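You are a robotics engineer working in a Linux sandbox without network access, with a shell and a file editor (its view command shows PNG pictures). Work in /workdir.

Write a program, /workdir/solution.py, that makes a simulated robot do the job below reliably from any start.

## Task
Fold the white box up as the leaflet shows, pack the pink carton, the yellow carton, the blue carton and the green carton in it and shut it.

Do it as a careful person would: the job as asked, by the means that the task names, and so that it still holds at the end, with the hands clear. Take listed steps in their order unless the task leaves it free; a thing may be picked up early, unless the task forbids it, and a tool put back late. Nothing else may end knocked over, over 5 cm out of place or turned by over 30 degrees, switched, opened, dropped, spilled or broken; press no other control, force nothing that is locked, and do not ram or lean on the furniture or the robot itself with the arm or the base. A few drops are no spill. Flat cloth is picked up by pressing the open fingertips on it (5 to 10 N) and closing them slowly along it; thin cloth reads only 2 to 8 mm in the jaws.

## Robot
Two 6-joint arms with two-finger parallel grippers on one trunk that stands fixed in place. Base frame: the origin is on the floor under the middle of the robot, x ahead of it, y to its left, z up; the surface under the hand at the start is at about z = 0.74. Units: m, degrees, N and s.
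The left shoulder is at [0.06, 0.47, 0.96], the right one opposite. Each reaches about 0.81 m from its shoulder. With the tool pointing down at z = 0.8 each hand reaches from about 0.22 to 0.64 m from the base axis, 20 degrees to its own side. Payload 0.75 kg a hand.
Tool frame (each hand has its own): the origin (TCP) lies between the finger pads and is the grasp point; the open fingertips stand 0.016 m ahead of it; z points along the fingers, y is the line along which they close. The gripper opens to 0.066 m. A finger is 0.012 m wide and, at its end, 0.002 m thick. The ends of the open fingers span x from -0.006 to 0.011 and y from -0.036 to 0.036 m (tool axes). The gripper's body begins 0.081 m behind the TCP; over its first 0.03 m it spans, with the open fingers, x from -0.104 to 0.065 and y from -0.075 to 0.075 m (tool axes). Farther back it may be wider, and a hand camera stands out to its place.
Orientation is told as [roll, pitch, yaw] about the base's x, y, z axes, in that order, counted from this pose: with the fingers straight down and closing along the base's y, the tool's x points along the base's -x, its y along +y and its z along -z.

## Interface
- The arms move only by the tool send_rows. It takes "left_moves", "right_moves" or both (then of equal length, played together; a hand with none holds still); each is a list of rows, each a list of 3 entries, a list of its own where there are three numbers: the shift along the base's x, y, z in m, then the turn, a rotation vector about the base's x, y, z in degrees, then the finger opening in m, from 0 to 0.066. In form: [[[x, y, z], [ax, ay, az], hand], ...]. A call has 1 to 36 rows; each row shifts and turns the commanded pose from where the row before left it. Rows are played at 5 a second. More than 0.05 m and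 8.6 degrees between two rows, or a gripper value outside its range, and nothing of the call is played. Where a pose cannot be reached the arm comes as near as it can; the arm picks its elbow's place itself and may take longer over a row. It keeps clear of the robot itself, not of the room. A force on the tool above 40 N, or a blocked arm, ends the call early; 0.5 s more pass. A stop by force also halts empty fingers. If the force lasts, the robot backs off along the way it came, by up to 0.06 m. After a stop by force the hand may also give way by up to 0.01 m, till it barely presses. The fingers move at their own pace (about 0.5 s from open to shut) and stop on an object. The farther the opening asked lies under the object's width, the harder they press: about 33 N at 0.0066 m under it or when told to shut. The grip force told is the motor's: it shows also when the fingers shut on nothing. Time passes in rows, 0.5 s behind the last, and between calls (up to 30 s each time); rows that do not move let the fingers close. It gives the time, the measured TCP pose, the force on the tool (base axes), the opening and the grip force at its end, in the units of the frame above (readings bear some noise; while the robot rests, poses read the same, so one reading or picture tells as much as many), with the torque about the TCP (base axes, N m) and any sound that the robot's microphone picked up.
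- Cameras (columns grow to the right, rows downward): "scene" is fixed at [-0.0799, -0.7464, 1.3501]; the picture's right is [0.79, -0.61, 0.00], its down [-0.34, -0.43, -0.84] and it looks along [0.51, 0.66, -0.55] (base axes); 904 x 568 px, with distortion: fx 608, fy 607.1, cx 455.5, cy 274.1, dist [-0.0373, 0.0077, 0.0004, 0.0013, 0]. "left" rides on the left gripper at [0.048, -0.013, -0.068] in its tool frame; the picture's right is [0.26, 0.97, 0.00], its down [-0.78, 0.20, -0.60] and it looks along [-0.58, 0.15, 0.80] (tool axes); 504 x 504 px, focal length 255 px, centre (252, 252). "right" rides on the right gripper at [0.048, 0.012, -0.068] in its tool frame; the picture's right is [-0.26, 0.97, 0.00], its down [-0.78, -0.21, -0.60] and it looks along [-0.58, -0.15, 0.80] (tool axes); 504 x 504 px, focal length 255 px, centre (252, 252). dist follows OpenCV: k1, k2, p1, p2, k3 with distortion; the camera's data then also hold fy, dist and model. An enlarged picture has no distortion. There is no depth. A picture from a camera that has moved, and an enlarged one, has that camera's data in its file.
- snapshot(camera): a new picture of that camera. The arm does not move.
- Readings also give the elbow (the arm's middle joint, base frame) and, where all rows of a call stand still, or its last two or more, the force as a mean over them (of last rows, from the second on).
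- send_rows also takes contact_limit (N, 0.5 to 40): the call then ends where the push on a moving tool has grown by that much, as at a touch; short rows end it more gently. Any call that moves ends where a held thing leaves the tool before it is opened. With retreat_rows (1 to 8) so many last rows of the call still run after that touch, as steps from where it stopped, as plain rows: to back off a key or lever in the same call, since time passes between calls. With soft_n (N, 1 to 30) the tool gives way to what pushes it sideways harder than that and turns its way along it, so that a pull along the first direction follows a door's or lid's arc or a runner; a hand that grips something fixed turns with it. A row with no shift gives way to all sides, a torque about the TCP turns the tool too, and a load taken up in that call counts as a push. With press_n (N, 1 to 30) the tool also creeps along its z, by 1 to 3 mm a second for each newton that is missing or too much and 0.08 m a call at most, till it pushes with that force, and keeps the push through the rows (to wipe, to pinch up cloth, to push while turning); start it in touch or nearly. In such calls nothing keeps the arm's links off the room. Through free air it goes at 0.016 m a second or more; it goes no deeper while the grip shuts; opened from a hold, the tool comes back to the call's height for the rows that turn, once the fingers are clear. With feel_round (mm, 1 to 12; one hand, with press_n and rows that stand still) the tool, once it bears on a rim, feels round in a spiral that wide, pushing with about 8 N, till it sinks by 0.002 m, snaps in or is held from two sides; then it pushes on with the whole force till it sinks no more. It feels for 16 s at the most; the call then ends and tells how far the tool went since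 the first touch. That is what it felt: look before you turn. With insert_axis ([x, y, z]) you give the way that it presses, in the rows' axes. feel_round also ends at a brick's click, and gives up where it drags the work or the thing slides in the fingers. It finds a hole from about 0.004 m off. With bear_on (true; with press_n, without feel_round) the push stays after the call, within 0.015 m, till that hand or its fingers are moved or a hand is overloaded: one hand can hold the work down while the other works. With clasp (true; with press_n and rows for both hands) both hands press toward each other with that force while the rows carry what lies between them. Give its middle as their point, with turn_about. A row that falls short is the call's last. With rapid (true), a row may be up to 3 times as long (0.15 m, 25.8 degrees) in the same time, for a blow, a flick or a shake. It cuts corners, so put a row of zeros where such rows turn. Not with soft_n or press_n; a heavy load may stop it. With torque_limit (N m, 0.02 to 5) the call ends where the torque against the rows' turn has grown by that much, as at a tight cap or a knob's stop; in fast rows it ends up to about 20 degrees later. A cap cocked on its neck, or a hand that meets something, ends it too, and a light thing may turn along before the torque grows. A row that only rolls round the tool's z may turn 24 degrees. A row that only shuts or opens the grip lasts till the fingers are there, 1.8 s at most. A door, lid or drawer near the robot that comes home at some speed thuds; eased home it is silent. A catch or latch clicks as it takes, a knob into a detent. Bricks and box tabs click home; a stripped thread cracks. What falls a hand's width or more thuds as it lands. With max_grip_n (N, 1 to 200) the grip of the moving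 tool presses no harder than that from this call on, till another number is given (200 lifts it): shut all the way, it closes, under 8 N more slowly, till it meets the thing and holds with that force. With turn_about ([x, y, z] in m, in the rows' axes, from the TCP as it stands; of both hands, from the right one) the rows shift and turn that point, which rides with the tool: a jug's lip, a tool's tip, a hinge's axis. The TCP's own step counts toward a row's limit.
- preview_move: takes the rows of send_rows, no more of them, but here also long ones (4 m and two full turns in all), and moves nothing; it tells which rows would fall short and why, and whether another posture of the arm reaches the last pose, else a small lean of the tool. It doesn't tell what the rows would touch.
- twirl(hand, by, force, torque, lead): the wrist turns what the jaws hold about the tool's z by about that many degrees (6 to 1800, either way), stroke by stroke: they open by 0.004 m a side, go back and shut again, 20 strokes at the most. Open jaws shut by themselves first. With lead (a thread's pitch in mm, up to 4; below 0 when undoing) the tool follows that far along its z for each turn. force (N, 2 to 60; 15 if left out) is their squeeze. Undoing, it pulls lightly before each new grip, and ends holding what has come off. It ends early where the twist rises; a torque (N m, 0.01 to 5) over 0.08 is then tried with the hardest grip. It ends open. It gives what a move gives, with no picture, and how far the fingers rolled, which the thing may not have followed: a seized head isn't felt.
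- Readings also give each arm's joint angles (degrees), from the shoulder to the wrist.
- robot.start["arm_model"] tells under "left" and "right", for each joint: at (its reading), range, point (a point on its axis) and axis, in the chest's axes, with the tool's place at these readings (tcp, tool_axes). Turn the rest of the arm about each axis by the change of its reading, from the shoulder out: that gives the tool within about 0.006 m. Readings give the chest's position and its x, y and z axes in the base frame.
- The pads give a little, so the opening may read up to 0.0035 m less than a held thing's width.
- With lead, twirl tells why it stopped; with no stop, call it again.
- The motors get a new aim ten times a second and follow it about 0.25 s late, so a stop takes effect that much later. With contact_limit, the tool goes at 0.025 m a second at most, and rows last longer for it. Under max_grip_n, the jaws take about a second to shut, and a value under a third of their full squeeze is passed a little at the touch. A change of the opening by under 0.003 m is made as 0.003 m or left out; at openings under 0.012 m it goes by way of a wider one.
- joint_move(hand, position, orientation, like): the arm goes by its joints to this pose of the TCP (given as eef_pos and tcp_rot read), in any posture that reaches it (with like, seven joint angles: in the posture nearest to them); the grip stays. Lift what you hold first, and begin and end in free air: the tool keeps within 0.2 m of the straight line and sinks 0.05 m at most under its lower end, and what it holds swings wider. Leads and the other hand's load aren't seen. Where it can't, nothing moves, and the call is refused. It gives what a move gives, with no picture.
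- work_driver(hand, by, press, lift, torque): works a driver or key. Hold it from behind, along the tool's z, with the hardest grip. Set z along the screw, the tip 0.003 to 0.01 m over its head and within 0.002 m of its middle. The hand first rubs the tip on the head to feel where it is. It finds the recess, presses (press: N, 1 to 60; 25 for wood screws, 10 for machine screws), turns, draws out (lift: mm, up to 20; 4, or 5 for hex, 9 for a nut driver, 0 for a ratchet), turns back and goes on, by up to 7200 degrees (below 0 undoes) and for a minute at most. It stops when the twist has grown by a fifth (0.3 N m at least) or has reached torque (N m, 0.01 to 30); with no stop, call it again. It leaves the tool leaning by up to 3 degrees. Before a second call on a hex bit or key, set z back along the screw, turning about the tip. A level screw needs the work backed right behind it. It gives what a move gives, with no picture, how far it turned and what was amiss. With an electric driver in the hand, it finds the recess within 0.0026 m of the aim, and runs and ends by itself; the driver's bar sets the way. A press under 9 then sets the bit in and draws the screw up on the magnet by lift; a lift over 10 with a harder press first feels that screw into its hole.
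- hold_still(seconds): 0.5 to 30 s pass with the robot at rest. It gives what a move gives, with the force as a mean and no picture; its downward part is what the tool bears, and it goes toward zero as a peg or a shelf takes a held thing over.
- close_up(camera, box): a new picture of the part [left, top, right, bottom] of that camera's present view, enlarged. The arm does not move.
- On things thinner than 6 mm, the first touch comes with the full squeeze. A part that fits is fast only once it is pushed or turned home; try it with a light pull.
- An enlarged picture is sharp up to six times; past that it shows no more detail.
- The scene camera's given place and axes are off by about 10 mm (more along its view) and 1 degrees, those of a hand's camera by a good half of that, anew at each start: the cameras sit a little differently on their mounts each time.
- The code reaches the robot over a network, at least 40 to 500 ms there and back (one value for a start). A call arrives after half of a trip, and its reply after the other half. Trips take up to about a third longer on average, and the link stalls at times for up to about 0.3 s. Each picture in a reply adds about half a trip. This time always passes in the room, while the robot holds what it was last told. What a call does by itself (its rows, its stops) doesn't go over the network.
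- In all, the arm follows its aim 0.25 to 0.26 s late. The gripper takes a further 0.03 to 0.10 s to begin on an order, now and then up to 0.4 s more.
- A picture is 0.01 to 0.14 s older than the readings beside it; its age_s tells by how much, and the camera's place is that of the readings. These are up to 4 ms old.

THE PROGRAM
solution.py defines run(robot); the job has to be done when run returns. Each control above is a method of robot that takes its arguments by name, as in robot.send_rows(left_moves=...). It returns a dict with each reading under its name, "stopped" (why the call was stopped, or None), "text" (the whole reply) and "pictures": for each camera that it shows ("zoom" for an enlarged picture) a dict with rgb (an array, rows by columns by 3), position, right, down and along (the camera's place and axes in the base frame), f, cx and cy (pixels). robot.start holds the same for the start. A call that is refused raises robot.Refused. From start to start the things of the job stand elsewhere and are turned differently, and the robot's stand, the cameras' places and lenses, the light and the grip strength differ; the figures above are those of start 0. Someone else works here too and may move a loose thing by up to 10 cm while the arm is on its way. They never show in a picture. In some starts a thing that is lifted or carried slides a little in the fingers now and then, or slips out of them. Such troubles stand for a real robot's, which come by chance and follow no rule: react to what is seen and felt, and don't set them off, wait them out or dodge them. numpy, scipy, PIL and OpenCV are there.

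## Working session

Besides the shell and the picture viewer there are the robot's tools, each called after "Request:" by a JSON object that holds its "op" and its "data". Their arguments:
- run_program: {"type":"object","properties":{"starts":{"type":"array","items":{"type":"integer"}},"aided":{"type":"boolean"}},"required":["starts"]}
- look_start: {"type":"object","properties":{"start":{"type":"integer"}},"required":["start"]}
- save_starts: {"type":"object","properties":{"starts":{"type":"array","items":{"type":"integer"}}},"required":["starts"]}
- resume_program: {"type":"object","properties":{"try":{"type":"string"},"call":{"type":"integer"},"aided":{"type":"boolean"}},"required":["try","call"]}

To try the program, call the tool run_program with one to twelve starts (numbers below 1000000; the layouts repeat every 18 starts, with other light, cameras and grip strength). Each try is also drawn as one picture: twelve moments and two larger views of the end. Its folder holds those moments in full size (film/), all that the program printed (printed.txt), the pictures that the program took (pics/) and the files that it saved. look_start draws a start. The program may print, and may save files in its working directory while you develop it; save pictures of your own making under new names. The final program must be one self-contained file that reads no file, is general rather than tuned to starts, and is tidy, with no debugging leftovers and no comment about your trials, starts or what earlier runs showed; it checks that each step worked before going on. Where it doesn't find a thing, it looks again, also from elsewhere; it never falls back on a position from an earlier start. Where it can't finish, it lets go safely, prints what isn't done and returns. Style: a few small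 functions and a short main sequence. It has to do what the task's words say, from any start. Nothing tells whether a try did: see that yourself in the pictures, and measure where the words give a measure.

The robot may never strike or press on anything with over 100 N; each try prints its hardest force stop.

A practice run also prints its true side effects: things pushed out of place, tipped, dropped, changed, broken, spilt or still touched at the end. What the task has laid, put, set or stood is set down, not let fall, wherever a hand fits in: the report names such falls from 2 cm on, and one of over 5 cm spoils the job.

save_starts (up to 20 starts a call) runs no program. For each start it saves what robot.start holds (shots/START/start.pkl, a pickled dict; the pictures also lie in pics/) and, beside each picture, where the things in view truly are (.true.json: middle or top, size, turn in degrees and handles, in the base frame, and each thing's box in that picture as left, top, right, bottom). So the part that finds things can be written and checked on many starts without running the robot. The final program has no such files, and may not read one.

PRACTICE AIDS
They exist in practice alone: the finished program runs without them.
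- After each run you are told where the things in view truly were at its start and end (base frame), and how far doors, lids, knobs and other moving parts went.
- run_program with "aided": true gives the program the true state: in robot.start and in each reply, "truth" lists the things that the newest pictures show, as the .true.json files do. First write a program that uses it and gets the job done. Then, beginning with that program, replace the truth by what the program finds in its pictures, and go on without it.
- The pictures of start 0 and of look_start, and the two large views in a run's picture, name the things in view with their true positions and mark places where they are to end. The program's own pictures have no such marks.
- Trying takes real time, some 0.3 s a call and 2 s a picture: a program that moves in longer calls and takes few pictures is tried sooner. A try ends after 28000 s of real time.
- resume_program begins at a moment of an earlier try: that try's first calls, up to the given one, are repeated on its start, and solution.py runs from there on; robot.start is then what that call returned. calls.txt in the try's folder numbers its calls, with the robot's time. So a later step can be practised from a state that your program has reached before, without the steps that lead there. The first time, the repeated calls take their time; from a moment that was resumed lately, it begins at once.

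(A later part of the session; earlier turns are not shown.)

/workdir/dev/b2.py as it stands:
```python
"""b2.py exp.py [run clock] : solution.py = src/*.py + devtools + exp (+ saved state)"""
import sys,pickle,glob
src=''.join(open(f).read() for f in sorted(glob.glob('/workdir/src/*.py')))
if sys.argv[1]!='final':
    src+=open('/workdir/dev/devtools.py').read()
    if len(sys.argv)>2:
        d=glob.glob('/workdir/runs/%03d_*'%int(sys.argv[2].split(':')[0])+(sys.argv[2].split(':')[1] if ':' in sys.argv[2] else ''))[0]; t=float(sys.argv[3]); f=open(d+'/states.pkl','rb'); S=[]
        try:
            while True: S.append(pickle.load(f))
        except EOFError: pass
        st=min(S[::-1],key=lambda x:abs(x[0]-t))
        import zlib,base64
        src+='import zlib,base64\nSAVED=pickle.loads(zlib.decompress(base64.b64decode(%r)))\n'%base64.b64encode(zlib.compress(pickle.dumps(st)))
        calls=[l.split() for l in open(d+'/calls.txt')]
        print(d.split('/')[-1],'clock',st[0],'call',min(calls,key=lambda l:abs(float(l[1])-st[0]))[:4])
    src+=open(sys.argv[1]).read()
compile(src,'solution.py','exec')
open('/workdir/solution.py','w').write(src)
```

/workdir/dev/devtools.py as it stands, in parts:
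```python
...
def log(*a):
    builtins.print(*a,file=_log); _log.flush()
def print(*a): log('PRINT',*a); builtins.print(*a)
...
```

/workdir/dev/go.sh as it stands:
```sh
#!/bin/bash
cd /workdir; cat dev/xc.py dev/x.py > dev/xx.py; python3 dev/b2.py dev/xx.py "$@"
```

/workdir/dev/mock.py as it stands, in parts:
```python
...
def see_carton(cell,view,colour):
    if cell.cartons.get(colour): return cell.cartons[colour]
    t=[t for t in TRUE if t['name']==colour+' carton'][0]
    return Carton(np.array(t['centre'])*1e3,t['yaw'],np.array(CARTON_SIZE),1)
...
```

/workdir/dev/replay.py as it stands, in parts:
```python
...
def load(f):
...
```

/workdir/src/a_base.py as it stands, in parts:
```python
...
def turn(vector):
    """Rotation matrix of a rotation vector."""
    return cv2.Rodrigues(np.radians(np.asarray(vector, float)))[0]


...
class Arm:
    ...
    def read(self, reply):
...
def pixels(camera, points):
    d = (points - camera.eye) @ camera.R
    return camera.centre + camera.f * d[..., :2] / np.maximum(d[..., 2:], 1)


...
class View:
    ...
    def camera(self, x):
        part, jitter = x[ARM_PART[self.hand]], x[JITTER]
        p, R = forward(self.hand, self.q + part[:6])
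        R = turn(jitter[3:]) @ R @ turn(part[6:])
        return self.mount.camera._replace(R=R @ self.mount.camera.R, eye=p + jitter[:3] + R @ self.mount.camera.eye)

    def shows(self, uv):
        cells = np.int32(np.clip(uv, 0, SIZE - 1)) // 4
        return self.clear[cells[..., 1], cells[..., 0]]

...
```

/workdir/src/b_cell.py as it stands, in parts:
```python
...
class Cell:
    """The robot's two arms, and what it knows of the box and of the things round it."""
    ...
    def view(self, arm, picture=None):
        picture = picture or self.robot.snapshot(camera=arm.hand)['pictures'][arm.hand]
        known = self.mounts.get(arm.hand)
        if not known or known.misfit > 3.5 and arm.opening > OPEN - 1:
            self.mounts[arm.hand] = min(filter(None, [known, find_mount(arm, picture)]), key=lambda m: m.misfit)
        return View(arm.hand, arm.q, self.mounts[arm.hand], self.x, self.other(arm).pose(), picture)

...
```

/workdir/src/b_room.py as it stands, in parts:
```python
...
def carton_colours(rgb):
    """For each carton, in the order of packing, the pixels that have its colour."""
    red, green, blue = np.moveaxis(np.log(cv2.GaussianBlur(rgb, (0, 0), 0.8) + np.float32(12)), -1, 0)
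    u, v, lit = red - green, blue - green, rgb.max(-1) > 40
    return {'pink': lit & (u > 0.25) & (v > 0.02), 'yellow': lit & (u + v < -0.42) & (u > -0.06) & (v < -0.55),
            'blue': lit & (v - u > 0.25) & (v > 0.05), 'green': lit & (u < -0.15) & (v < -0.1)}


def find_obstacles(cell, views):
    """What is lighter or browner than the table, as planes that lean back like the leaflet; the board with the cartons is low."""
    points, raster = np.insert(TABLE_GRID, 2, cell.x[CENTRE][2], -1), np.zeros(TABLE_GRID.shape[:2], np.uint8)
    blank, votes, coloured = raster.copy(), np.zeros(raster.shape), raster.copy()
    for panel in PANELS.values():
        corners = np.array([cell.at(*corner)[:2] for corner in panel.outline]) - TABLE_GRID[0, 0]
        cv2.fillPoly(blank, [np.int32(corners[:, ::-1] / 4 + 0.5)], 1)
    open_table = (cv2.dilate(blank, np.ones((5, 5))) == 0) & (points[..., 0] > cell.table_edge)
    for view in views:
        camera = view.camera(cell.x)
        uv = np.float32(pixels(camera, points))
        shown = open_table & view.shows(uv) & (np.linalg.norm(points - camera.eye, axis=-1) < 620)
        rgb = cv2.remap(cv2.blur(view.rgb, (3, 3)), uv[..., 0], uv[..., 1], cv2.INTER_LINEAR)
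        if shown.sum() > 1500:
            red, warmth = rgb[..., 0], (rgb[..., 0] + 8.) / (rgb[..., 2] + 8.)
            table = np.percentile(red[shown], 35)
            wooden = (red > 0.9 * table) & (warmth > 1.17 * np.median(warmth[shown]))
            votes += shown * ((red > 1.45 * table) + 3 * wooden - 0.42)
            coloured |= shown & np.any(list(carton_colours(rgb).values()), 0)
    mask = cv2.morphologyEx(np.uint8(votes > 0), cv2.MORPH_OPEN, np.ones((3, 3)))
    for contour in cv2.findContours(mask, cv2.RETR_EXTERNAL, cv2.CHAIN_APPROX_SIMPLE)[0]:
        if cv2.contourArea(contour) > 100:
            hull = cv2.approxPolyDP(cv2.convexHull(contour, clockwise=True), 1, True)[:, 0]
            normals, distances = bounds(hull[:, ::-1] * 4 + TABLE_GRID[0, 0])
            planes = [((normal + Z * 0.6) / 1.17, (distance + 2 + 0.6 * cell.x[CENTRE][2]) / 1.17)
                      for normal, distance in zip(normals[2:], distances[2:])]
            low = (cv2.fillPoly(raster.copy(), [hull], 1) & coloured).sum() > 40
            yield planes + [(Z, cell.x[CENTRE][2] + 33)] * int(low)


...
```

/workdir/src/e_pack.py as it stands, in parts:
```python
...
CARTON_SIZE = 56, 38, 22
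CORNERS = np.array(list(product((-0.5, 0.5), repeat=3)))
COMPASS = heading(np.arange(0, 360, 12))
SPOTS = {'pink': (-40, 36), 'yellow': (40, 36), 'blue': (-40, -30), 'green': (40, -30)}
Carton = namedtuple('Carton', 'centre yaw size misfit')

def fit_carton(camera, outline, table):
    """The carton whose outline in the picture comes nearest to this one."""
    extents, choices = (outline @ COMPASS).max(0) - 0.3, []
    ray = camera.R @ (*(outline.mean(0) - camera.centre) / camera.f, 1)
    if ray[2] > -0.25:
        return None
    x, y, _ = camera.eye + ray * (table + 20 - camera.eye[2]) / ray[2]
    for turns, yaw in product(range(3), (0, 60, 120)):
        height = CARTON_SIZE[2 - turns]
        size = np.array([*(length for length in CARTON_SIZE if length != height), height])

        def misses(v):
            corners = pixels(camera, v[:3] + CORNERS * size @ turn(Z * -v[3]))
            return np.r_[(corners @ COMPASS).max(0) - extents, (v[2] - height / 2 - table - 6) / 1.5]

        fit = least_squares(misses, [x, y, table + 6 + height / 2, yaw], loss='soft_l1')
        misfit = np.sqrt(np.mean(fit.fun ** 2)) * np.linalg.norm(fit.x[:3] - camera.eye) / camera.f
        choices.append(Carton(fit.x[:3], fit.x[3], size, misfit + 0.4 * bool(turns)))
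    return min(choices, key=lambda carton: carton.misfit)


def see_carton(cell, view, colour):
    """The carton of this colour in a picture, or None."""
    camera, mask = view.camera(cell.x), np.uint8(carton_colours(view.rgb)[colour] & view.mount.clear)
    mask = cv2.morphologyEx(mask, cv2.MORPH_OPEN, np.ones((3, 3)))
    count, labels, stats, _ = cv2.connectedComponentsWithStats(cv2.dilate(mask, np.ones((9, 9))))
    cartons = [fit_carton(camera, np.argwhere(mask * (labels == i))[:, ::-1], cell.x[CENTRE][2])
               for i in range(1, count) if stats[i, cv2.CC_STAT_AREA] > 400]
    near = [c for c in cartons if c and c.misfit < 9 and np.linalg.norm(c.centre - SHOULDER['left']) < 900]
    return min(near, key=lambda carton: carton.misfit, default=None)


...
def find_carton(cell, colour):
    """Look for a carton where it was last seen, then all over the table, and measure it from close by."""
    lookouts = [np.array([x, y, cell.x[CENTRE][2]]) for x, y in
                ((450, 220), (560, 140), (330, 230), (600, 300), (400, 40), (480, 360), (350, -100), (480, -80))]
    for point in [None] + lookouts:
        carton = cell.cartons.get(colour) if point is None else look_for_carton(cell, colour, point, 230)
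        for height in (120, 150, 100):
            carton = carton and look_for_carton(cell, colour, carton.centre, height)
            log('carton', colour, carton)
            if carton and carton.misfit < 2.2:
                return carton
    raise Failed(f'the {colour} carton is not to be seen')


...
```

```bash
cd /workdir; cat > dev/an21.py <<'E'
import sys,pickle,glob,json,time
exec(''.join(open(f).read() for f in sorted(glob.glob('/workdir/src/*.py'))))
np.set_printoptions(precision=1,suppress=True,linewidth=200)
ims=[]
for n in range(18):
    S=pickle.load(open('shots/%d/start.pkl'%n,'rb'))
    class R:
        start=S
        def hold_still(s,seconds): return S
    c=Cell(R()); T={t['name']:t for t in json.load(open(glob.glob('shots/%d/pics/*scene*.true.json'%n)[0]))}
    v=c.view(c.left,S['pictures']['left']); out=[]
    for col in SPOTS:
        k=see_carton(c,v,col); t=T[col+' carton']; p=np.array(t['centre'])*1e3
        uv=pixels(v.camera(c.x),p)
        out.append('%s:%s'%(col[0],'-(%s)'%('vis' if v.shows(uv) else 'out') if k is None else '%s %.0f m%.1f h%d'%((k.centre-p).round().astype(int),(k.yaw-t['yaw']+90)%180-90,k.misfit,k.size[2])))
    print(n,' '.join(out))
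    im=v.rgb.copy()
    for (col,m),rgb in zip(carton_colours(v.rgb).items(),((255,0,255),(255,255,0),(0,0,255),(0,255,0))):
        cs=cv2.findContours(np.uint8(m),cv2.RETR_LIST,cv2.CHAIN_APPROX_NONE)[0]; cv2.drawContours(im,cs,-1,rgb,1)
    ims.append(im[:336,84:420,::-1])
cv2.imwrite('pics/s.png',np.vstack([np.hstack(ims[i:i+6]) for i in (0,6,12)]))
E
python3 dev/an21.py
```

```text
Traceback (most recent call last):
  File "/workdir/dev/an21.py", line 10, in <module>
    c=Cell(R()); T={t['name']:t for t in json.load(open(glob.glob('shots/%d/pics/*scene*.true.json'%n)[0]))}
                    ~^^^^^^^^
TypeError: string indices must be integers, not 'str'
```

View /workdir/pics/s.png

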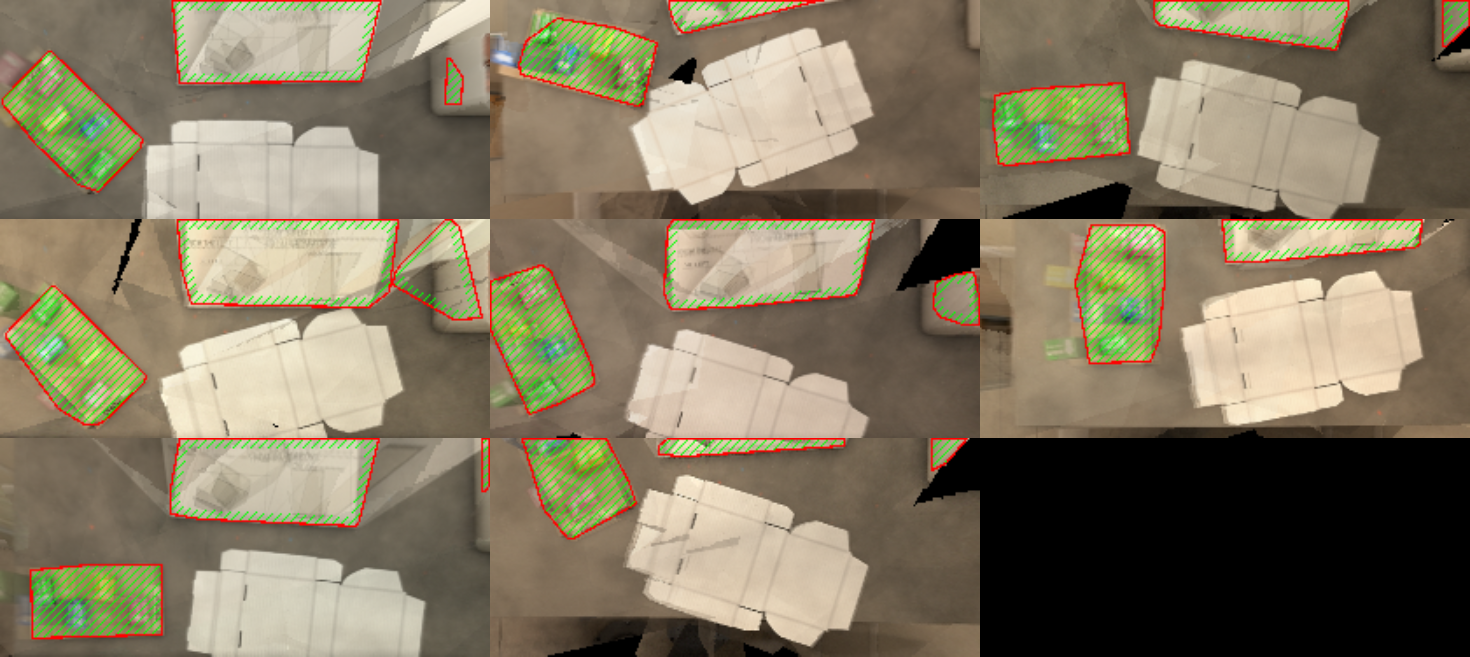

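```bash
cd /workdir; sed -i "s/for t in json.load(open(glob.glob('shots\/%d\/pics\/\*scene\*.true.json'%n)\[0\]))}/for t in json.load(open(glob.glob('shots\/%d\/pics\/*scene*.true.json'%n)[0]))['things']}/" dev/an21.py; python3 dev/an21.py
```

```text
0 p:-(vis) y:[-10   6  13] 13 m6.5 h56 b:[-3  7 13] -4 m4.2 h56 g:[ 19  11 -12] -0 m2.7 h22
1 p:[ 6 11 -2] -3 m3.2 h38 y:[  8  10 -12] 1 m2.1 h22 b:[ 12   6 -21] -0 m3.6 h22 g:[2 3 5] -1 m5.4 h38
2 p:-(out) y:[  9   5 -13] 1 m1.7 h22 b:[ 3  5 -5] -6 m3.5 h38 g:-(out)
3 p:[-20  -9  13] -1 m4.7 h56 y:[-21 -12   4] 14 m3.5 h38 b:[-18 -17   4] 7 m4.1 h38 g:[-27 -27  24] -10 m3.9 h56
4 p:[ -1 -16   2] 3 m8.7 h56 y:[ -1 -13   1] -4 m1.8 h38 b:[ -3 -11   3] -8 m2.9 h38 g:[  2  -7 -20] -3 m3.1 h22Traceback (most recent call last):
  File "/workdir/dev/an21.py", line 13, in <module>
    k=see_carton(c,v,col); t=T[col+' carton']; p=np.array(t['centre'])*1e3
                             ~^^^^^^^^^^^^^^^
KeyError: 'blue carton'
```

View /workdir/pics/s.png

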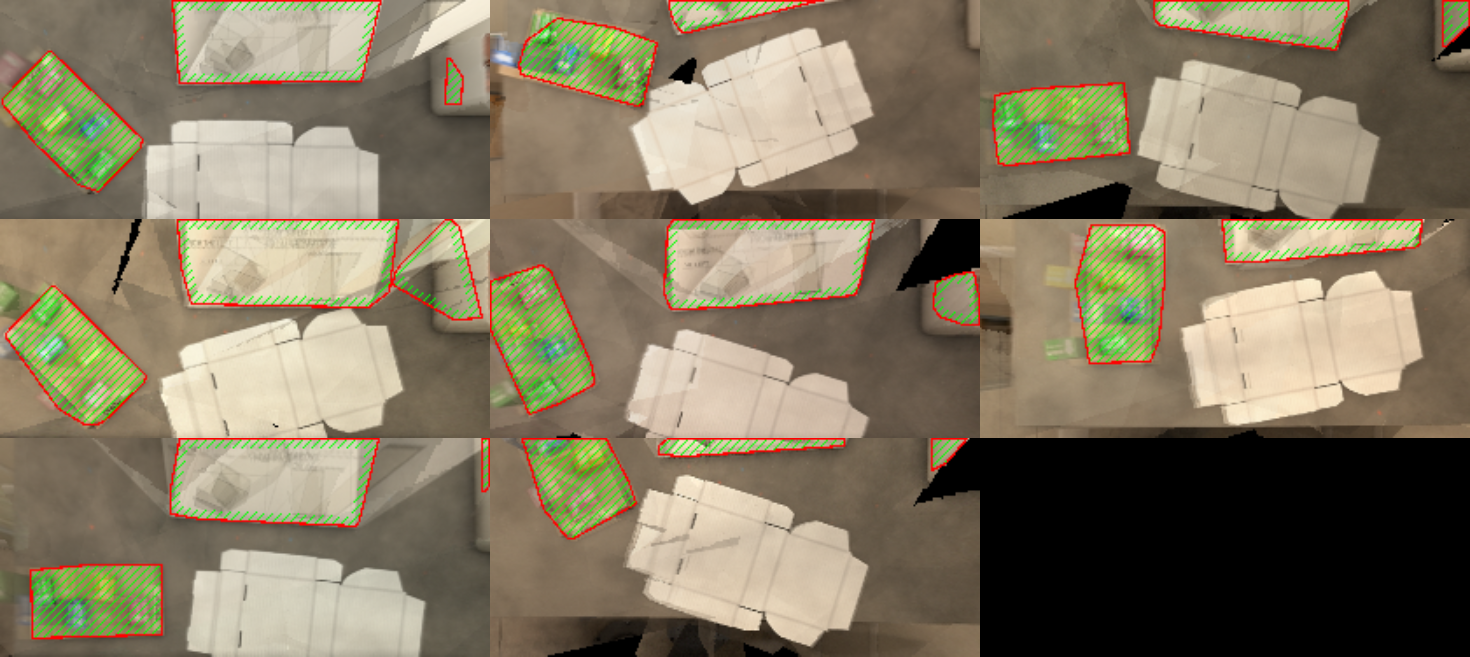

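```bash
cd /workdir; sed -i "s/k=see_carton(c,v,col); t=T\[col+' carton'\]/k=see_carton(c,v,col); t=T.get(col+' carton',{'centre':[0,0,0],'yaw':0})/" dev/an21.py; sed -i "s/ims.append(im\[:336,84:420,::-1\])/ctr=np.int32(np.clip(pixels(v.camera(c.x),np.array(T['yellow carton']['centre'])*1e3),110,394)); ims.append(cv2.resize(im[ctr[1]-110:ctr[1]+110,ctr[0]-110:ctr[0]+110,::-1],(300,300)))/" dev/an21.py; python3 dev/an21.py | tail -13
```

```text
5 p:-(out) y:-(out) b:-(out) g:-(out)
6 p:-(vis) y:[-10  39  14] -25 m5.8 h56 b:[ -7  27 -27] -3 m4.2 h22 g:[  0  28 -14] -5 m2.0 h22
7 p:[ 4 -9 15] 9 m4.6 h56 y:[ -2  -1 -16] 0 m2.9 h22 b:[-7 -5  1] 1 m2.3 h38 g:[-2 -1 -9] -1 m3.5 h38
8 p:[-43   5  10] 7 m7.4 h56 y:[-31   8   3] -1 m1.8 h38 b:[-30  10   4] -7 m2.8 h38 g:[-37  16  13] -71 m4.3 h56
9 p:[-9 24  0] -4 m3.6 h38 y:[ -2  17 -22] 0 m3.9 h22 b:[-4 28 15] 29 m4.6 h56 g:-(out)
10 p:[ -8  -7 -11] 13 m8.8 h56 y:[-13   3  15] 5 m5.3 h56 b:[ 1 11  5] -78 m4.6 h56 g:[8 4 4] 32 m6.9 h38
11 p:[ 7 16 14] -6 m6.2 h56 y:-(vis) b:[-11   4   5] -5 m2.3 h38 g:-(out)
12 p:-(vis) y:[ 54  14 -13] -7 m3.8 h22 b:[40 11 -8] -4 m3.6 h38 g:[30 13  4] -1 m2.0 h38
13 p:-(out) y:[ 17   3 -22] -2 m3.8 h22 b:[-7  6 14] 81 m3.0 h56 g:[4 5 2] 87 m2.8 h56
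14 p:[-2 11 55] -0 m6.4 h56 y:[ 10   7 -13] -1 m2.0 h22 b:[8 5 4] -2 m2.1 h38 g:[10  4  3] -4 m2.9 h38
15 p:[25  2 -9] -77 m5.9 h22 y:[ 22   5 -13] -3 m2.4 h22 b:[12  1 -6] -3 m2.7 h38 g:[6 1 5] -1 m1.7 h38
16 p:[ 6  9 -5] -50 m8.7 h56 y:[ 5  9 -3] -0 m1.9 h38 b:[0 9 2] -4 m2.3 h38 g:[  5  11 -16] -1 m2.1 h22
17 p:[ 11 -12  12] 6 m5.5 h56 y:[34 -7 -6] 6 m1.5 h22 b:[34  0 -6] -57 m5.5 h22 g:[45  4 -5] 7 m1.8 h22
```

View /workdir/pics/s.png

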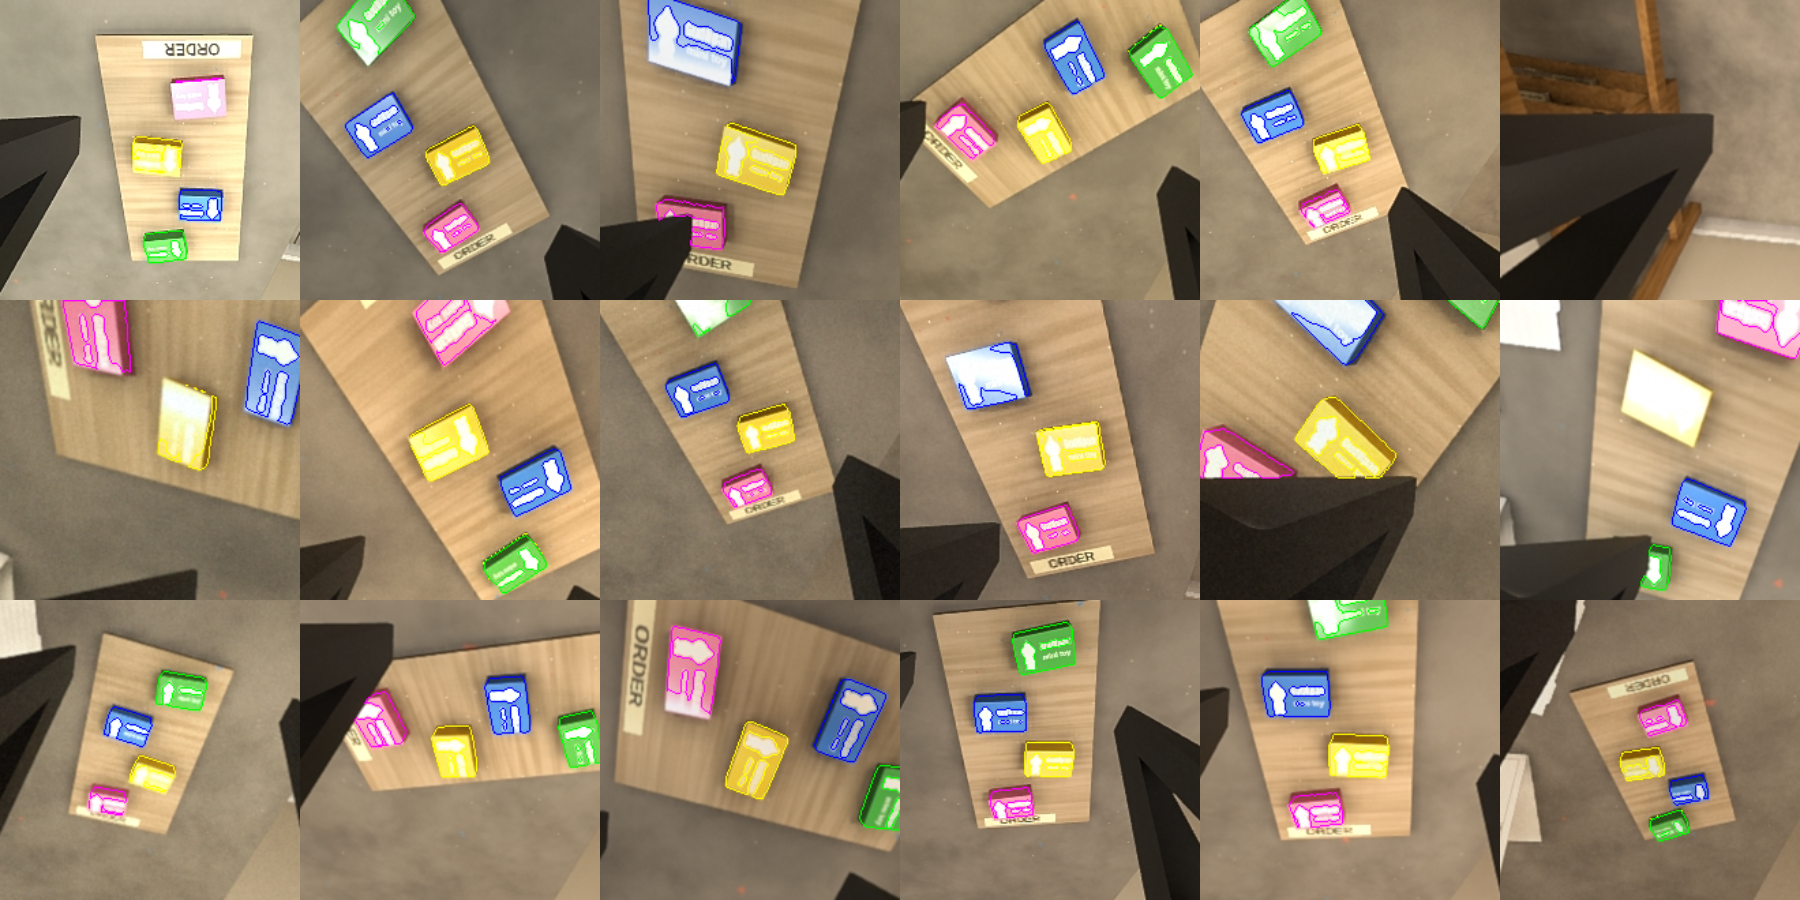

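```bash
cd /workdir; cat > dev/an22.py <<'E'
import sys,pickle,glob,json,time
import numpy as np,cv2
import matplotlib; matplotlib.use('Agg'); import matplotlib.pyplot as P
fig,ax=P.subplots(2,3,figsize=(16,10))
for a,n in zip(ax.ravel(),(0,3,6,7,12,16)):
    S=pickle.load(open('shots/%d/start.pkl'%n,'rb')); rgb=S['pictures']['left']['rgb']
    L=np.log(cv2.GaussianBlur(rgb,(0,0),.8)+np.float32(12)); u=(L[...,0]-L[...,1]).ravel(); v=(L[...,2]-L[...,1]).ravel()
    a.scatter(u[::2],v[::2],c=rgb.reshape(-1,3)[::2]/255,s=2); a.set_xlim(-1.2,1.4); a.set_ylim(-2,1); a.grid(); a.set_facecolor('#cde')
P.tight_layout(); P.savefig('pics/s.png',dpi=80)
E
python3 dev/an22.py
```

```text
Traceback (most recent call last):
  File "/workdir/dev/an22.py", line 3, in <module>
    import matplotlib; matplotlib.use('Agg'); import matplotlib.pyplot as P
    ^^^^^^^^^^^^^^^^^
ModuleNotFoundError: No module named 'matplotlib'
```

```bash
cd /workdir; cat > dev/an22.py <<'E'
import sys,pickle,glob,json,time
import numpy as np,cv2
ims=[]
for n in (0,3,6,7,12,16):
    S=pickle.load(open('shots/%d/start.pkl'%n,'rb')); rgb=S['pictures']['left']['rgb']
    L=np.log(cv2.GaussianBlur(rgb,(0,0),.8)+np.float32(12)); u=(L[...,0]-L[...,1]).ravel(); v=(L[...,2]-L[...,1]).ravel()
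    im=np.full((420,420,3),(235,225,215),np.uint8)
    for k in np.arange(-2,1.6,.5):
        cv2.line(im,(int(180+k*140),0),(int(180+k*140),420),(160,160,160) if k else (0,0,0)); cv2.line(im,(0,int(140-k*140)),(420,int(140-k*140)),(160,160,160) if k else (0,0,0))
    x=np.clip(180+u*140,0,418).astype(int); y=np.clip(140-v*140,0,418).astype(int)
    for dx in (0,1):
        for dy in (0,1): im[y+dy,x+dx]=rgb.reshape(-1,3)[:,::-1]
    ims.append(im)
cv2.imwrite('pics/s.png',np.vstack([np.hstack(ims[:3]),np.hstack(ims[3:])]))
E
python3 dev/an22.py
```

```text
(no output)
```

View /workdir/pics/s.png

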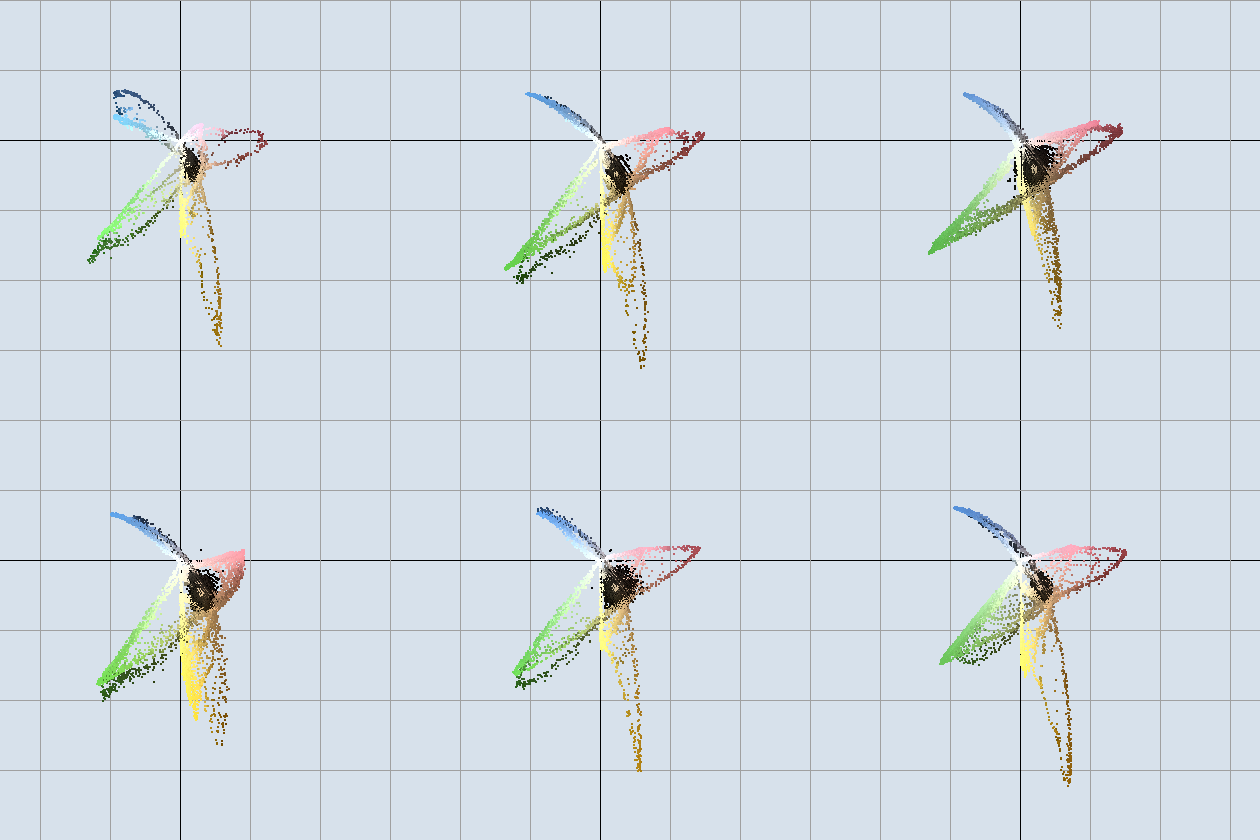

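```bash
cd /workdir; python3 - <<'E'
s=open('src/b_room.py').read()
a=s.index("    return {'pink': lit"); b=s.index("def find_obstacles")
s=s[:a]+"""    return {'pink': lit & (u + v > 0.14) & (u > 0.1), 'yellow': lit & (2.2 * u + v < -0.32) & (u > -0.04),
            'blue': lit & (v - u > 0.22) & (v > -0.02), 'green': lit & (u < -0.1) & (v < 0.6 * u)}


"""+s[b:]
open('src/b_room.py','w').write(s)
s=open('src/e_pack.py').read()
a=s.index("def fit_carton"); b=s.index("def see_carton")
s=s[:a]+'''def fit_carton(camera, outline, table):
    """The carton whose outline in the picture best encloses this one, of which glare may have taken a part."""
    extents, choices = (outline @ COMPASS).max(0) + 0.4, []
    ray = camera.R @ (*(outline.mean(0) - camera.centre) / camera.f, 1)
    if ray[2] > -0.25:
        return None
    middle = camera.eye + ray * (table + 20 - camera.eye[2]) / ray[2]
    for turns, yaw in product(range(3), (0, 60, 120)):
        height = CARTON_SIZE[2 - turns]
        size, z = np.array([*(length for length in CARTON_SIZE if length != height), height]), table + 6 + height / 2

        def misses(v):
            corners = pixels(camera, (*v[:2], z) + CORNERS * size @ turn(Z * -v[2]))
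            spare = ((corners @ COMPASS).max(0) - extents) * np.linalg.norm(middle - camera.eye) / camera.f
            return np.where(spare > 1, 1 + (spare - 1) / 3, spare)

        fit = least_squares(misses, [*middle[:2], yaw], loss='soft_l1')
        choices.append(Carton(np.array([*fit.x[:2], z]), fit.x[2], size, np.sqrt(np.mean(fit.fun ** 2)) + 0.5 * bool(turns)))
    return min(choices, key=lambda carton: carton.misfit)


'''+s[b:]
s=s.replace("c.misfit < 9","c.misfit < 6").replace("carton.misfit < 2.2","carton.misfit < 1.8")
open('src/e_pack.py','w').write(s)
E
python3 dev/an21.py
```

```text
0 p:[ 6  8 -3] 0 m0.9 h22 y:[ 8  7 -3] 1 m1.1 h22 b:[10 11 -3] 5 m1.4 h22 g:[11  9 -3] 3 m0.8 h22
1 p:[ 7 12 -3] 2 m0.8 h22 y:[ 6  9 -3] 2 m1.1 h22 b:[ 8  7 -3] 2 m0.9 h22 g:[ 6  3 -3] 1 m1.7 h22
2 p:[ 8  8 -3] 0 m2.5 h22 y:[ 6  6 -3] 3 m1.2 h22 b:[ 5  5 -3] 7 m2.2 h22 g:[24  7 14] 3 m5.6 h56
3 p:[-12 -11  -3] 2 m1.1 h22 y:[-16 -11  -3] 8 m1.3 h22 b:[-15 -14  -3] 3 m1.4 h22 g:[-19 -16  -3] 2 m1.3 h22
4 p:[  2 -14  -3] -1 m1.0 h22 y:[  3 -11  -3] -1 m1.3 h22 b:[  2 -10  -3] -3 m1.2 h22 g:[-1 -7 -3] -2 m0.9 h22
5 p:-(out) y:-(out) b:-(out) g:-(out)
6 p:[-9 48 14] -6 m3.6 h56 y:[-3 34 14] -4 m2.7 h56 b:[-6 29 -3] -3 m1.3 h22 g:[-1 26 -3] -4 m0.8 h22
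7 p:[-4 -4 -3] -2 m2.9 h22 y:[-4 -3 -3] -0 m1.0 h22 b:[-4 -3 -3] -6 m1.5 h22 g:[-4 -1 -3] 1 m1.3 h22
8 p:[-34   9  -3] 2 m1.4 h22 y:[-27  10  -3] 3 m1.6 h22 b:[-26  10  -3] -1 m1.4 h22 g:[-26  10  -3] 1 m1.7 h22
9 p:[-8 24 -3] 3 m0.8 h22 y:[-8 19 -3] 4 m1.4 h22 b:[ 0 20 -3] 13 m3.3 h22 g:-(out)
10 p:[-12  -5  -3] 45 m3.8 h22 y:[ 0 -3 -3] -2 m2.9 h22 b:[ 1 14 14] -79 m2.9 h56 g:[8 5 5] 31 m4.8 h38
11 p:[ 1 19  5] 3 m2.8 h38 y:-(vis) b:[-6  3 -3] -5 m1.1 h22 g:[-16  26  14] 77 m5.5 h56
12 p:[50  8 -3] -3 m1.6 h22 y:[49 13 -3] -3 m0.8 h22 b:[37 11 -3] -6 m1.1 h22 g:[34 15 -3] -4 m0.9 h22
13 p:[ 3 17 -3] -30 m3.6 h22 y:[ 4  6 -3] -1 m1.4 h22 b:[ 7  8 -3] -3 m1.2 h22 g:[10  8 -3] -3 m1.1 h22
14 p:[ 5  7 -3] -1 m1.2 h22 y:[ 8  5 -3] 0 m1.2 h22 b:[ 9  7 -3] -2 m1.4 h22 g:[11  9 -3] -1 m0.9 h22
15 p:[17 -1 -3] 1 m1.1 h22 y:[15  2 -3] -5 m1.1 h22 b:[12  1 -3] -0 m1.1 h22 g:[ 9  3 -3] -4 m1.0 h22
16 p:[ 6  8 -3] 2 m0.9 h22 y:[ 8 10 -3] -1 m1.1 h22 b:[ 5  9 -3] 1 m1.3 h22 g:[ 4 11 -3] -1 m0.8 h22
17 p:[ 22 -11  -3] 3 m1.0 h22 y:[33 -7 -3] 0 m1.2 h22 b:[32 -1 -3] 7 m1.3 h22 g:[42  3 -3] 5 m0.9 h22
```

```bash
cd /workdir; dev/go.sh
```

```text
(no output)
```

Request:
{"op": "run_program", "data": {"starts": [15,0,7,12], "aided": true}}

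```text
start 15: the program ran to its end; ended at 1448 s after 846 calls; force stops 0; side effects: none; picture: runs/077_start15/film.png
truly, at the start (base frame, m): white box middle [0.394, -0.181, 0.741], turned -177.0 degrees; pink carton middle [0.581, 0.222, 0.76], turned 115.0 degrees; white box inside top [0.394, -0.183, 0.743], turned -177.0 degrees; yellow carton middle [0.499, 0.244, 0.76], turned 105.0 degrees; blue carton middle [0.454, 0.173, 0.76], turned 108.0 degrees; green carton middle [0.372, 0.195, 0.76], turned 118.0 degrees; order board middle [0.486, 0.212, 0.744], turned 111.0 degrees; white box inner wall middle [0.385, -0.014, 0.741], turned to -0.0 degrees (shut 90.0, open 0.0); white box right front ear middle [0.266, -0.08, 0.741], turned to -0.0 degrees (shut 90.0, open 0.0); white box wall top middle [0.387, -0.043, 0.741], turned to -0.0 degrees (shut 90.0, open 0.0); white box front wall middle [0.388, -0.073, 0.741], turned to -0.0 degrees (shut 90.0, open 0.0); white box right side middle [0.271, -0.187, 0.741], turned to 0.0 degrees (shut 90.0, open 0.0); white box right back ear middle [0.277, -0.294, 0.741], turned to 0.0 degrees (shut 90.0, open 0.0); white box left front ear middle [0.511, -0.067, 0.741], turned to -0.0 degrees (shut 90.0, open 0.0); white box back wall middle [0.399, -0.289, 0.741], turned to -0.0 degrees (shut 90.0, open 0.0); white box left side middle [0.517, -0.175, 0.741], turned to 0.0 degrees (shut 90.0, open 0.0)
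truly, at the end (base frame, m): white box middle [0.372, -0.131, 0.742], turned -172.0 degrees; pink carton middle [0.418, -0.162, 0.754], turned 98.0 degrees; white box inside top [0.372, -0.133, 0.743], turned -172.0 degrees; yellow carton middle [0.336, -0.174, 0.754], turned -81.0 degrees; blue carton middle [0.404, -0.094, 0.754], turned -82.0 degrees; green carton middle [0.328, -0.107, 0.754], turned -82.0 degrees; white box right lid wing middle [0.316, -0.356, 0.762], turned to 99.1 degrees (shut 90.0, open 0.0); white box lid flap middle [0.415, -0.422, 0.763], turned to 72.2 degrees (shut 90.0, open 0.0); white box lid middle [0.403, -0.34, 0.741], turned to 0.0 degrees (shut 90.0, open 0.0); white box right back ear middle [0.317, -0.221, 0.769], turned to 84.7 degrees (shut 90.0, open 0.0); white box left lid wing middle [0.491, -0.33, 0.762], turned to 99.2 degrees (shut 90.0, open 0.0); order board middle [0.486, 0.212, 0.744], turned 111.0 degrees; white box back wall middle [0.388, -0.238, 0.742], turned to -0.0 degrees (shut 90.0, open 0.0); white box left back ear middle [0.452, -0.203, 0.769], turned to 80.5 degrees (shut 90.0, open 0.0); white box right side middle [0.276, -0.145, 0.768], turned to 88.9 degrees (shut 90.0, open 0.0); white box wall top middle [0.361, -0.053, 0.795], turned to 84.4 degrees (shut 90.0, open 0.0)
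truly, parts that move: white box inner wall turns from 90 (shut) to 0 (open) degrees: -0 at the start, -0 to 123.2 on the way, 94.8 at the end; white box right front ear turns from 90 (shut) to 0 (open) degrees: -0 at the start, -2.4 to 155.8 on the way, 89.6 at the end; white box wall top turns from 90 (shut) to 0 (open) degrees: -0 at the start, -0.1 to 84.6 on the way, 84.4 at the end; white box front wall turns from 90 (shut) to 0 (open) degrees: -0 at the start, -3.2 to 92.3 on the way, 89.5 at the end; white box right side turns from 90 (shut) to 0 (open) degrees: 0 at the start, 0 to 134.9 on the way, 88.9 at the end; white box right back ear turns from 90 (shut) to 0 (open) degrees: 0 at the start, -2.4 to 157.2 on the way, 84.7 at the end; white box left front ear turns from 90 (shut) to 0 (open) degrees: -0 at the start, -4.6 to 149 on the way, 89.6 at the end; white box back wall turns from 90 (shut) to 0 (open) degrees: -0 at the start, -1 to 7.1 on the way, -0 at the end
Trying again: the inner wall does not roll in.
Trying again: the inner wall does not roll in.
Not done: the right hand cannot get where it is needed.

start 0: the program ran to its end; ended at 1378 s after 802 calls; force stops 0; side effects: none; picture: runs/077_start0/film.png
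truly, at the start (base frame, m): white box middle [0.432, -0.2, 0.741], turned 156.0 degrees; pink carton middle [0.404, 0.241, 0.76], turned -72.0 degrees; white box inside top [0.431, -0.201, 0.743], turned 156.0 degrees; yellow carton middle [0.482, 0.21, 0.76], turned -82.0 degrees; blue carton middle [0.535, 0.275, 0.76], turned -79.0 degrees; green carton middle [0.614, 0.244, 0.76], turned -69.0 degrees; white box right front ear middle [0.364, -0.051, 0.741], turned to -0.0 degrees (shut 90.0, open 0.0); white box right side middle [0.32, -0.149, 0.741], turned to 0.0 degrees (shut 90.0, open 0.0); order board middle [0.499, 0.24, 0.744], turned -76.0 degrees; white box right back ear middle [0.275, -0.247, 0.741], turned to 0.0 degrees (shut 90.0, open 0.0); white box front wall middle [0.477, -0.101, 0.741], turned to -0.0 degrees (shut 90.0, open 0.0); white box wall top middle [0.489, -0.074, 0.741], turned to -0.0 degrees (shut 90.0, open 0.0); white box inner wall middle [0.501, -0.047, 0.741], turned to -0.0 degrees (shut 90.0, open 0.0); white box back wall middle [0.387, -0.298, 0.741], turned to -0.0 degrees (shut 90.0, open 0.0); white box right lid wing middle [0.241, -0.349, 0.741], turned to 0.0 degrees (shut 90.0, open 0.0); white box left front ear middle [0.588, -0.153, 0.741], turned to -0.0 degrees (shut 90.0, open 0.0)
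truly, at the end (base frame, m): white box middle [0.39, -0.132, 0.742], turned -172.0 degrees; pink carton middle [0.434, -0.161, 0.754], turned 98.0 degrees; white box inside top [0.39, -0.134, 0.743], turned -172.0 degrees; yellow carton middle [0.354, -0.178, 0.754], turned 99.0 degrees; blue carton middle [0.422, -0.1, 0.754], turned 97.0 degrees; green carton middle [0.345, -0.108, 0.754], turned -82.0 degrees; white box right lid wing middle [0.33, -0.358, 0.762], turned to 94.1 degrees (shut 90.0, open 0.0); white box lid flap middle [0.431, -0.425, 0.762], turned to 70.0 degrees (shut 90.0, open 0.0); white box lid middle [0.419, -0.342, 0.741], turned to 0.0 degrees (shut 90.0, open 0.0); white box right back ear middle [0.334, -0.222, 0.768], turned to 84.5 degrees (shut 90.0, open 0.0); white box left lid wing middle [0.51, -0.332, 0.762], turned to 91.6 degrees (shut 90.0, open 0.0); order board middle [0.499, 0.24, 0.744], turned -76.0 degrees; white box back wall middle [0.405, -0.24, 0.742], turned to -0.0 degrees (shut 90.0, open 0.0); white box left back ear middle [0.468, -0.203, 0.768], turned to 84.9 degrees (shut 90.0, open 0.0); white box right side middle [0.294, -0.146, 0.768], turned to 89.2 degrees (shut 90.0, open 0.0); white box left side middle [0.485, -0.119, 0.768], turned to 89.2 degrees (shut 90.0, open 0.0)
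truly, parts that move: white box right front ear turns from 90 (shut) to 0 (open) degrees: -0 at the start, -3.3 to 155.1 on the way, 89.6 at the end; white box right side turns from 90 (shut) to 0 (open) degrees: 0 at the start, 0 to 136.2 on the way, 89.2 at the end; white box right back ear turns from 90 (shut) to 0 (open) degrees: 0 at the start, -3.3 to 154.7 on the way, 84.5 at the end; white box front wall turns from 90 (shut) to 0 (open) degrees: -0 at the start, -0.5 to 96.3 on the way, 89.5 at the end; white box wall top turns from 90 (shut) to 0 (open) degrees: -0 at the start, -0.1 to 90.1 on the way, 88.7 at the end; white box inner wall turns from 90 (shut) to 0 (open) degrees: -0 at the start, -0 to 122.8 on the way, 90.5 at the end; white box back wall turns from 90 (shut) to 0 (open) degrees: -0 at the start, -1.1 to 7 on the way, -0 at the end; white box right lid wing turns from 90 (shut) to 0 (open) degrees: 0 at the start, 0 to 160.8 on the way, 94.1 at the end
Trying again: the inner wall does not roll in.
Not done: the right hand cannot get where it is needed.

start 7: the program ran to its end; ended at 542 s after 242 calls; force stops 0; side effects: none; picture: runs/077_start7/film.png
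truly, at the start (base frame, m): white box middle [0.288, -0.178, 0.741], turned -165.0 degrees; pink carton middle [0.294, 0.178, 0.76], turned -41.0 degrees; white box inside top [0.289, -0.18, 0.743], turned -165.0 degrees; yellow carton middle [0.378, 0.19, 0.76], turned -51.0 degrees; blue carton middle [0.391, 0.274, 0.76], turned -48.0 degrees; green carton middle [0.474, 0.286, 0.76], turned -38.0 degrees; white box left front ear middle [0.379, -0.042, 0.741], turned to -0.0 degrees (shut 90.0, open 0.0); white box front wall middle [0.26, -0.073, 0.741], turned to -0.0 degrees (shut 90.0, open 0.0); white box wall top middle [0.253, -0.044, 0.741], turned to -0.0 degrees (shut 90.0, open 0.0); white box left side middle [0.407, -0.146, 0.741], turned to 0.0 degrees (shut 90.0, open 0.0); order board middle [0.377, 0.225, 0.744], turned -45.0 degrees; white box inner wall middle [0.245, -0.016, 0.741], turned to -0.0 degrees (shut 90.0, open 0.0); white box left back ear middle [0.435, -0.25, 0.741], turned to 0.0 degrees (shut 90.0, open 0.0); white box back wall middle [0.316, -0.283, 0.741], turned to -0.0 degrees (shut 90.0, open 0.0); box leaflet middle [0.582, -0.233, 0.873], turned -90.0 degrees; white box left lid wing middle [0.452, -0.356, 0.741], turned to 0.0 degrees (shut 90.0, open 0.0)
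truly, at the end (base frame, m): white box middle [0.369, -0.159, 0.742], turned 161.0 degrees; pink carton middle [0.296, 0.183, 0.76], turned -41.0 degrees; white box inside top [0.369, -0.161, 0.743], turned 161.0 degrees; yellow carton middle [0.379, 0.196, 0.76], turned -51.0 degrees; blue carton middle [0.392, 0.279, 0.76], turned -48.0 degrees; green carton middle [0.476, 0.292, 0.76], turned -38.0 degrees; white box lid flap middle [0.267, -0.452, 0.742], turned to 0.0 degrees (shut 90.0, open 0.0); white box lid middle [0.3, -0.359, 0.741], turned to 0.0 degrees (shut 90.0, open 0.0); white box left lid wing middle [0.405, -0.399, 0.742], turned to 0.0 degrees (shut 90.0, open 0.0); order board middle [0.379, 0.231, 0.744], turned -45.0 degrees; white box left back ear middle [0.432, -0.295, 0.767], turned to -0.7 degrees (shut 90.0, open 0.0); white box right lid wing middle [0.192, -0.325, 0.742], turned to 0.1 degrees (shut 90.0, open 0.0); white box back wall middle [0.334, -0.262, 0.742], turned to -0.0 degrees (shut 90.0, open 0.0); white box right back ear middle [0.218, -0.22, 0.742], turned to 0.2 degrees (shut 90.0, open 0.0); white box left side middle [0.467, -0.194, 0.767], turned to 75.0 degrees (shut 90.0, open 0.0); box leaflet middle [0.6, -0.239, 0.873], turned -94.0 degrees
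truly, parts that move: white box left front ear turns from 90 (shut) to 0 (open) degrees: -0 at the start, -4.6 to -0 on the way, -0.7 at the end; white box front wall turns from 90 (shut) to 0 (open) degrees: -0 at the start, -0.3 to 0.3 on the way, 0.2 at the end; white box wall top turns from 90 (shut) to 0 (open) degrees: -0 at the start, -0 to -0 on the way, 0 at the end; white box left side turns from 90 (shut) to 0 (open) degrees: 0 at the start, 0 to 136.9 on the way, 75 at the end; white box inner wall turns from 90 (shut) to 0 (open) degrees: -0 at the start, -0 to -0 on the way, 0 at the end; white box left back ear turns from 90 (shut) to 0 (open) degrees: 0 at the start, -4.6 to 0 on the way, -0.7 at the end; white box back wall turns from 90 (shut) to 0 (open) degrees: -0 at the start, -0.2 to -0 on the way, -0 at the end; white box left lid wing turns from 90 (shut) to 0 (open) degrees: 0 at the start, 0 to 0 on the way, 0 at the end
Trying again: the right hand cannot get where it is needed.
Trying again: the right hand cannot get where it is needed.
Trying again: the box is not where it was.
Trying again: the box is not where it was.
Trying again: the box is not where it was.
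Trying again: the box is not where it was.
Not done: the left front ear is not folded in.

start 12: the program ran to its end; ended at 1501 s after 910 calls; force stops 0; side effects: none; picture: runs/077_start12/film.png
truly, at the start (base frame, m): white box middle [0.391, -0.272, 0.741], turned -170.0 degrees; pink carton middle [0.608, 0.052, 0.76], turned 94.0 degrees; white box inside top [0.391, -0.274, 0.743], turned -170.0 degrees; yellow carton middle [0.54, 0.103, 0.76], turned 84.0 degrees; blue carton middle [0.472, 0.053, 0.76], turned 87.0 degrees; green carton middle [0.404, 0.103, 0.76], turned 97.0 degrees; white box right side middle [0.27, -0.294, 0.741], turned to 0.0 degrees (shut 90.0, open 0.0); white box front wall middle [0.372, -0.166, 0.741], turned to -0.0 degrees (shut 90.0, open 0.0); white box wall top middle [0.366, -0.136, 0.741], turned to -0.0 degrees (shut 90.0, open 0.0); white box back wall middle [0.41, -0.379, 0.741], turned to -0.0 degrees (shut 90.0, open 0.0); white box right front ear middle [0.251, -0.188, 0.741], turned to -0.0 degrees (shut 90.0, open 0.0); white box left side middle [0.512, -0.25, 0.741], turned to 0.0 degrees (shut 90.0, open 0.0); white box inner wall middle [0.361, -0.107, 0.741], turned to -0.0 degrees (shut 90.0, open 0.0); white box right back ear middle [0.289, -0.4, 0.741], turned to 0.0 degrees (shut 90.0, open 0.0); white box left front ear middle [0.493, -0.144, 0.741], turned to -0.0 degrees (shut 90.0, open 0.0); white box left back ear middle [0.531, -0.356, 0.741], turned to 0.0 degrees (shut 90.0, open 0.0)
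truly, at the end (base frame, m): white box middle [0.329, -0.116, 0.741], turned -179.0 degrees; pink carton middle [0.368, -0.155, 0.754], turned 83.0 degrees; white box inside top [0.329, -0.118, 0.743], turned -179.0 degrees; yellow carton middle [0.289, -0.152, 0.754], turned 91.0 degrees; blue carton middle [0.371, -0.085, 0.754], turned 91.0 degrees; green carton middle [0.287, -0.089, 0.754], turned -89.0 degrees; white box lid flap middle [0.336, -0.411, 0.762], turned to 70.7 degrees (shut 90.0, open 0.0); white box left lid wing middle [0.423, -0.329, 0.762], turned to 99.2 degrees (shut 90.0, open 0.0); white box lid middle [0.334, -0.328, 0.741], turned to -0.0 degrees (shut 90.0, open 0.0); white box right lid wing middle [0.245, -0.333, 0.762], turned to 98.7 degrees (shut 90.0, open 0.0); white box back wall middle [0.332, -0.225, 0.741], turned to 0.0 degrees (shut 90.0, open 0.0); white box left back ear middle [0.399, -0.198, 0.768], turned to 80.6 degrees (shut 90.0, open 0.0); white box right back ear middle [0.263, -0.2, 0.768], turned to 82.1 degrees (shut 90.0, open 0.0); white box left side middle [0.426, -0.114, 0.768], turned to 89.2 degrees (shut 90.0, open 0.0); white box right side middle [0.232, -0.118, 0.768], turned to 89.2 degrees (shut 90.0, open 0.0); box leaflet middle [0.699, -0.369, 0.873], turned -86.0 degrees
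truly, parts that move: white box right side turns from 90 (shut) to 0 (open) degrees: 0 at the start, 0 to 138.3 on the way, 89.2 at the end; white box front wall turns from 90 (shut) to 0 (open) degrees: -0 at the start, -3.1 to 92.5 on the way, 89.5 at the end; white box wall top turns from 90 (shut) to 0 (open) degrees: -0 at the start, -9 to 89.2 on the way, 87.7 at the end; white box back wall turns from 90 (shut) to 0 (open) degrees: -0 at the start, -1.3 to 6.5 on the way, 0 at the end; white box right front ear turns from 90 (shut) to 0 (open) degrees: -0 at the start, -8 to 156.7 on the way, 89.6 at the end; white box left side turns from 90 (shut) to 0 (open) degrees: 0 at the start, 0 to 136 on the way, 89.2 at the end; white box inner wall turns from 90 (shut) to 0 (open) degrees: -0 at the start, -0 to 122.6 on the way, 91.6 at the end; white box right back ear turns from 90 (shut) to 0 (open) degrees: 0 at the start, -8 to 156.1 on the way, 82.1 at the end
Trying again: the inner wall does not roll in.
Trying again: the inner wall does not roll in.
Trying again: the inner wall does not roll in.
Trying again: the left hand cannot get where it is needed.
Trying again: the left hand cannot get where it is needed.
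Not done: the right hand cannot get where it is needed.
```

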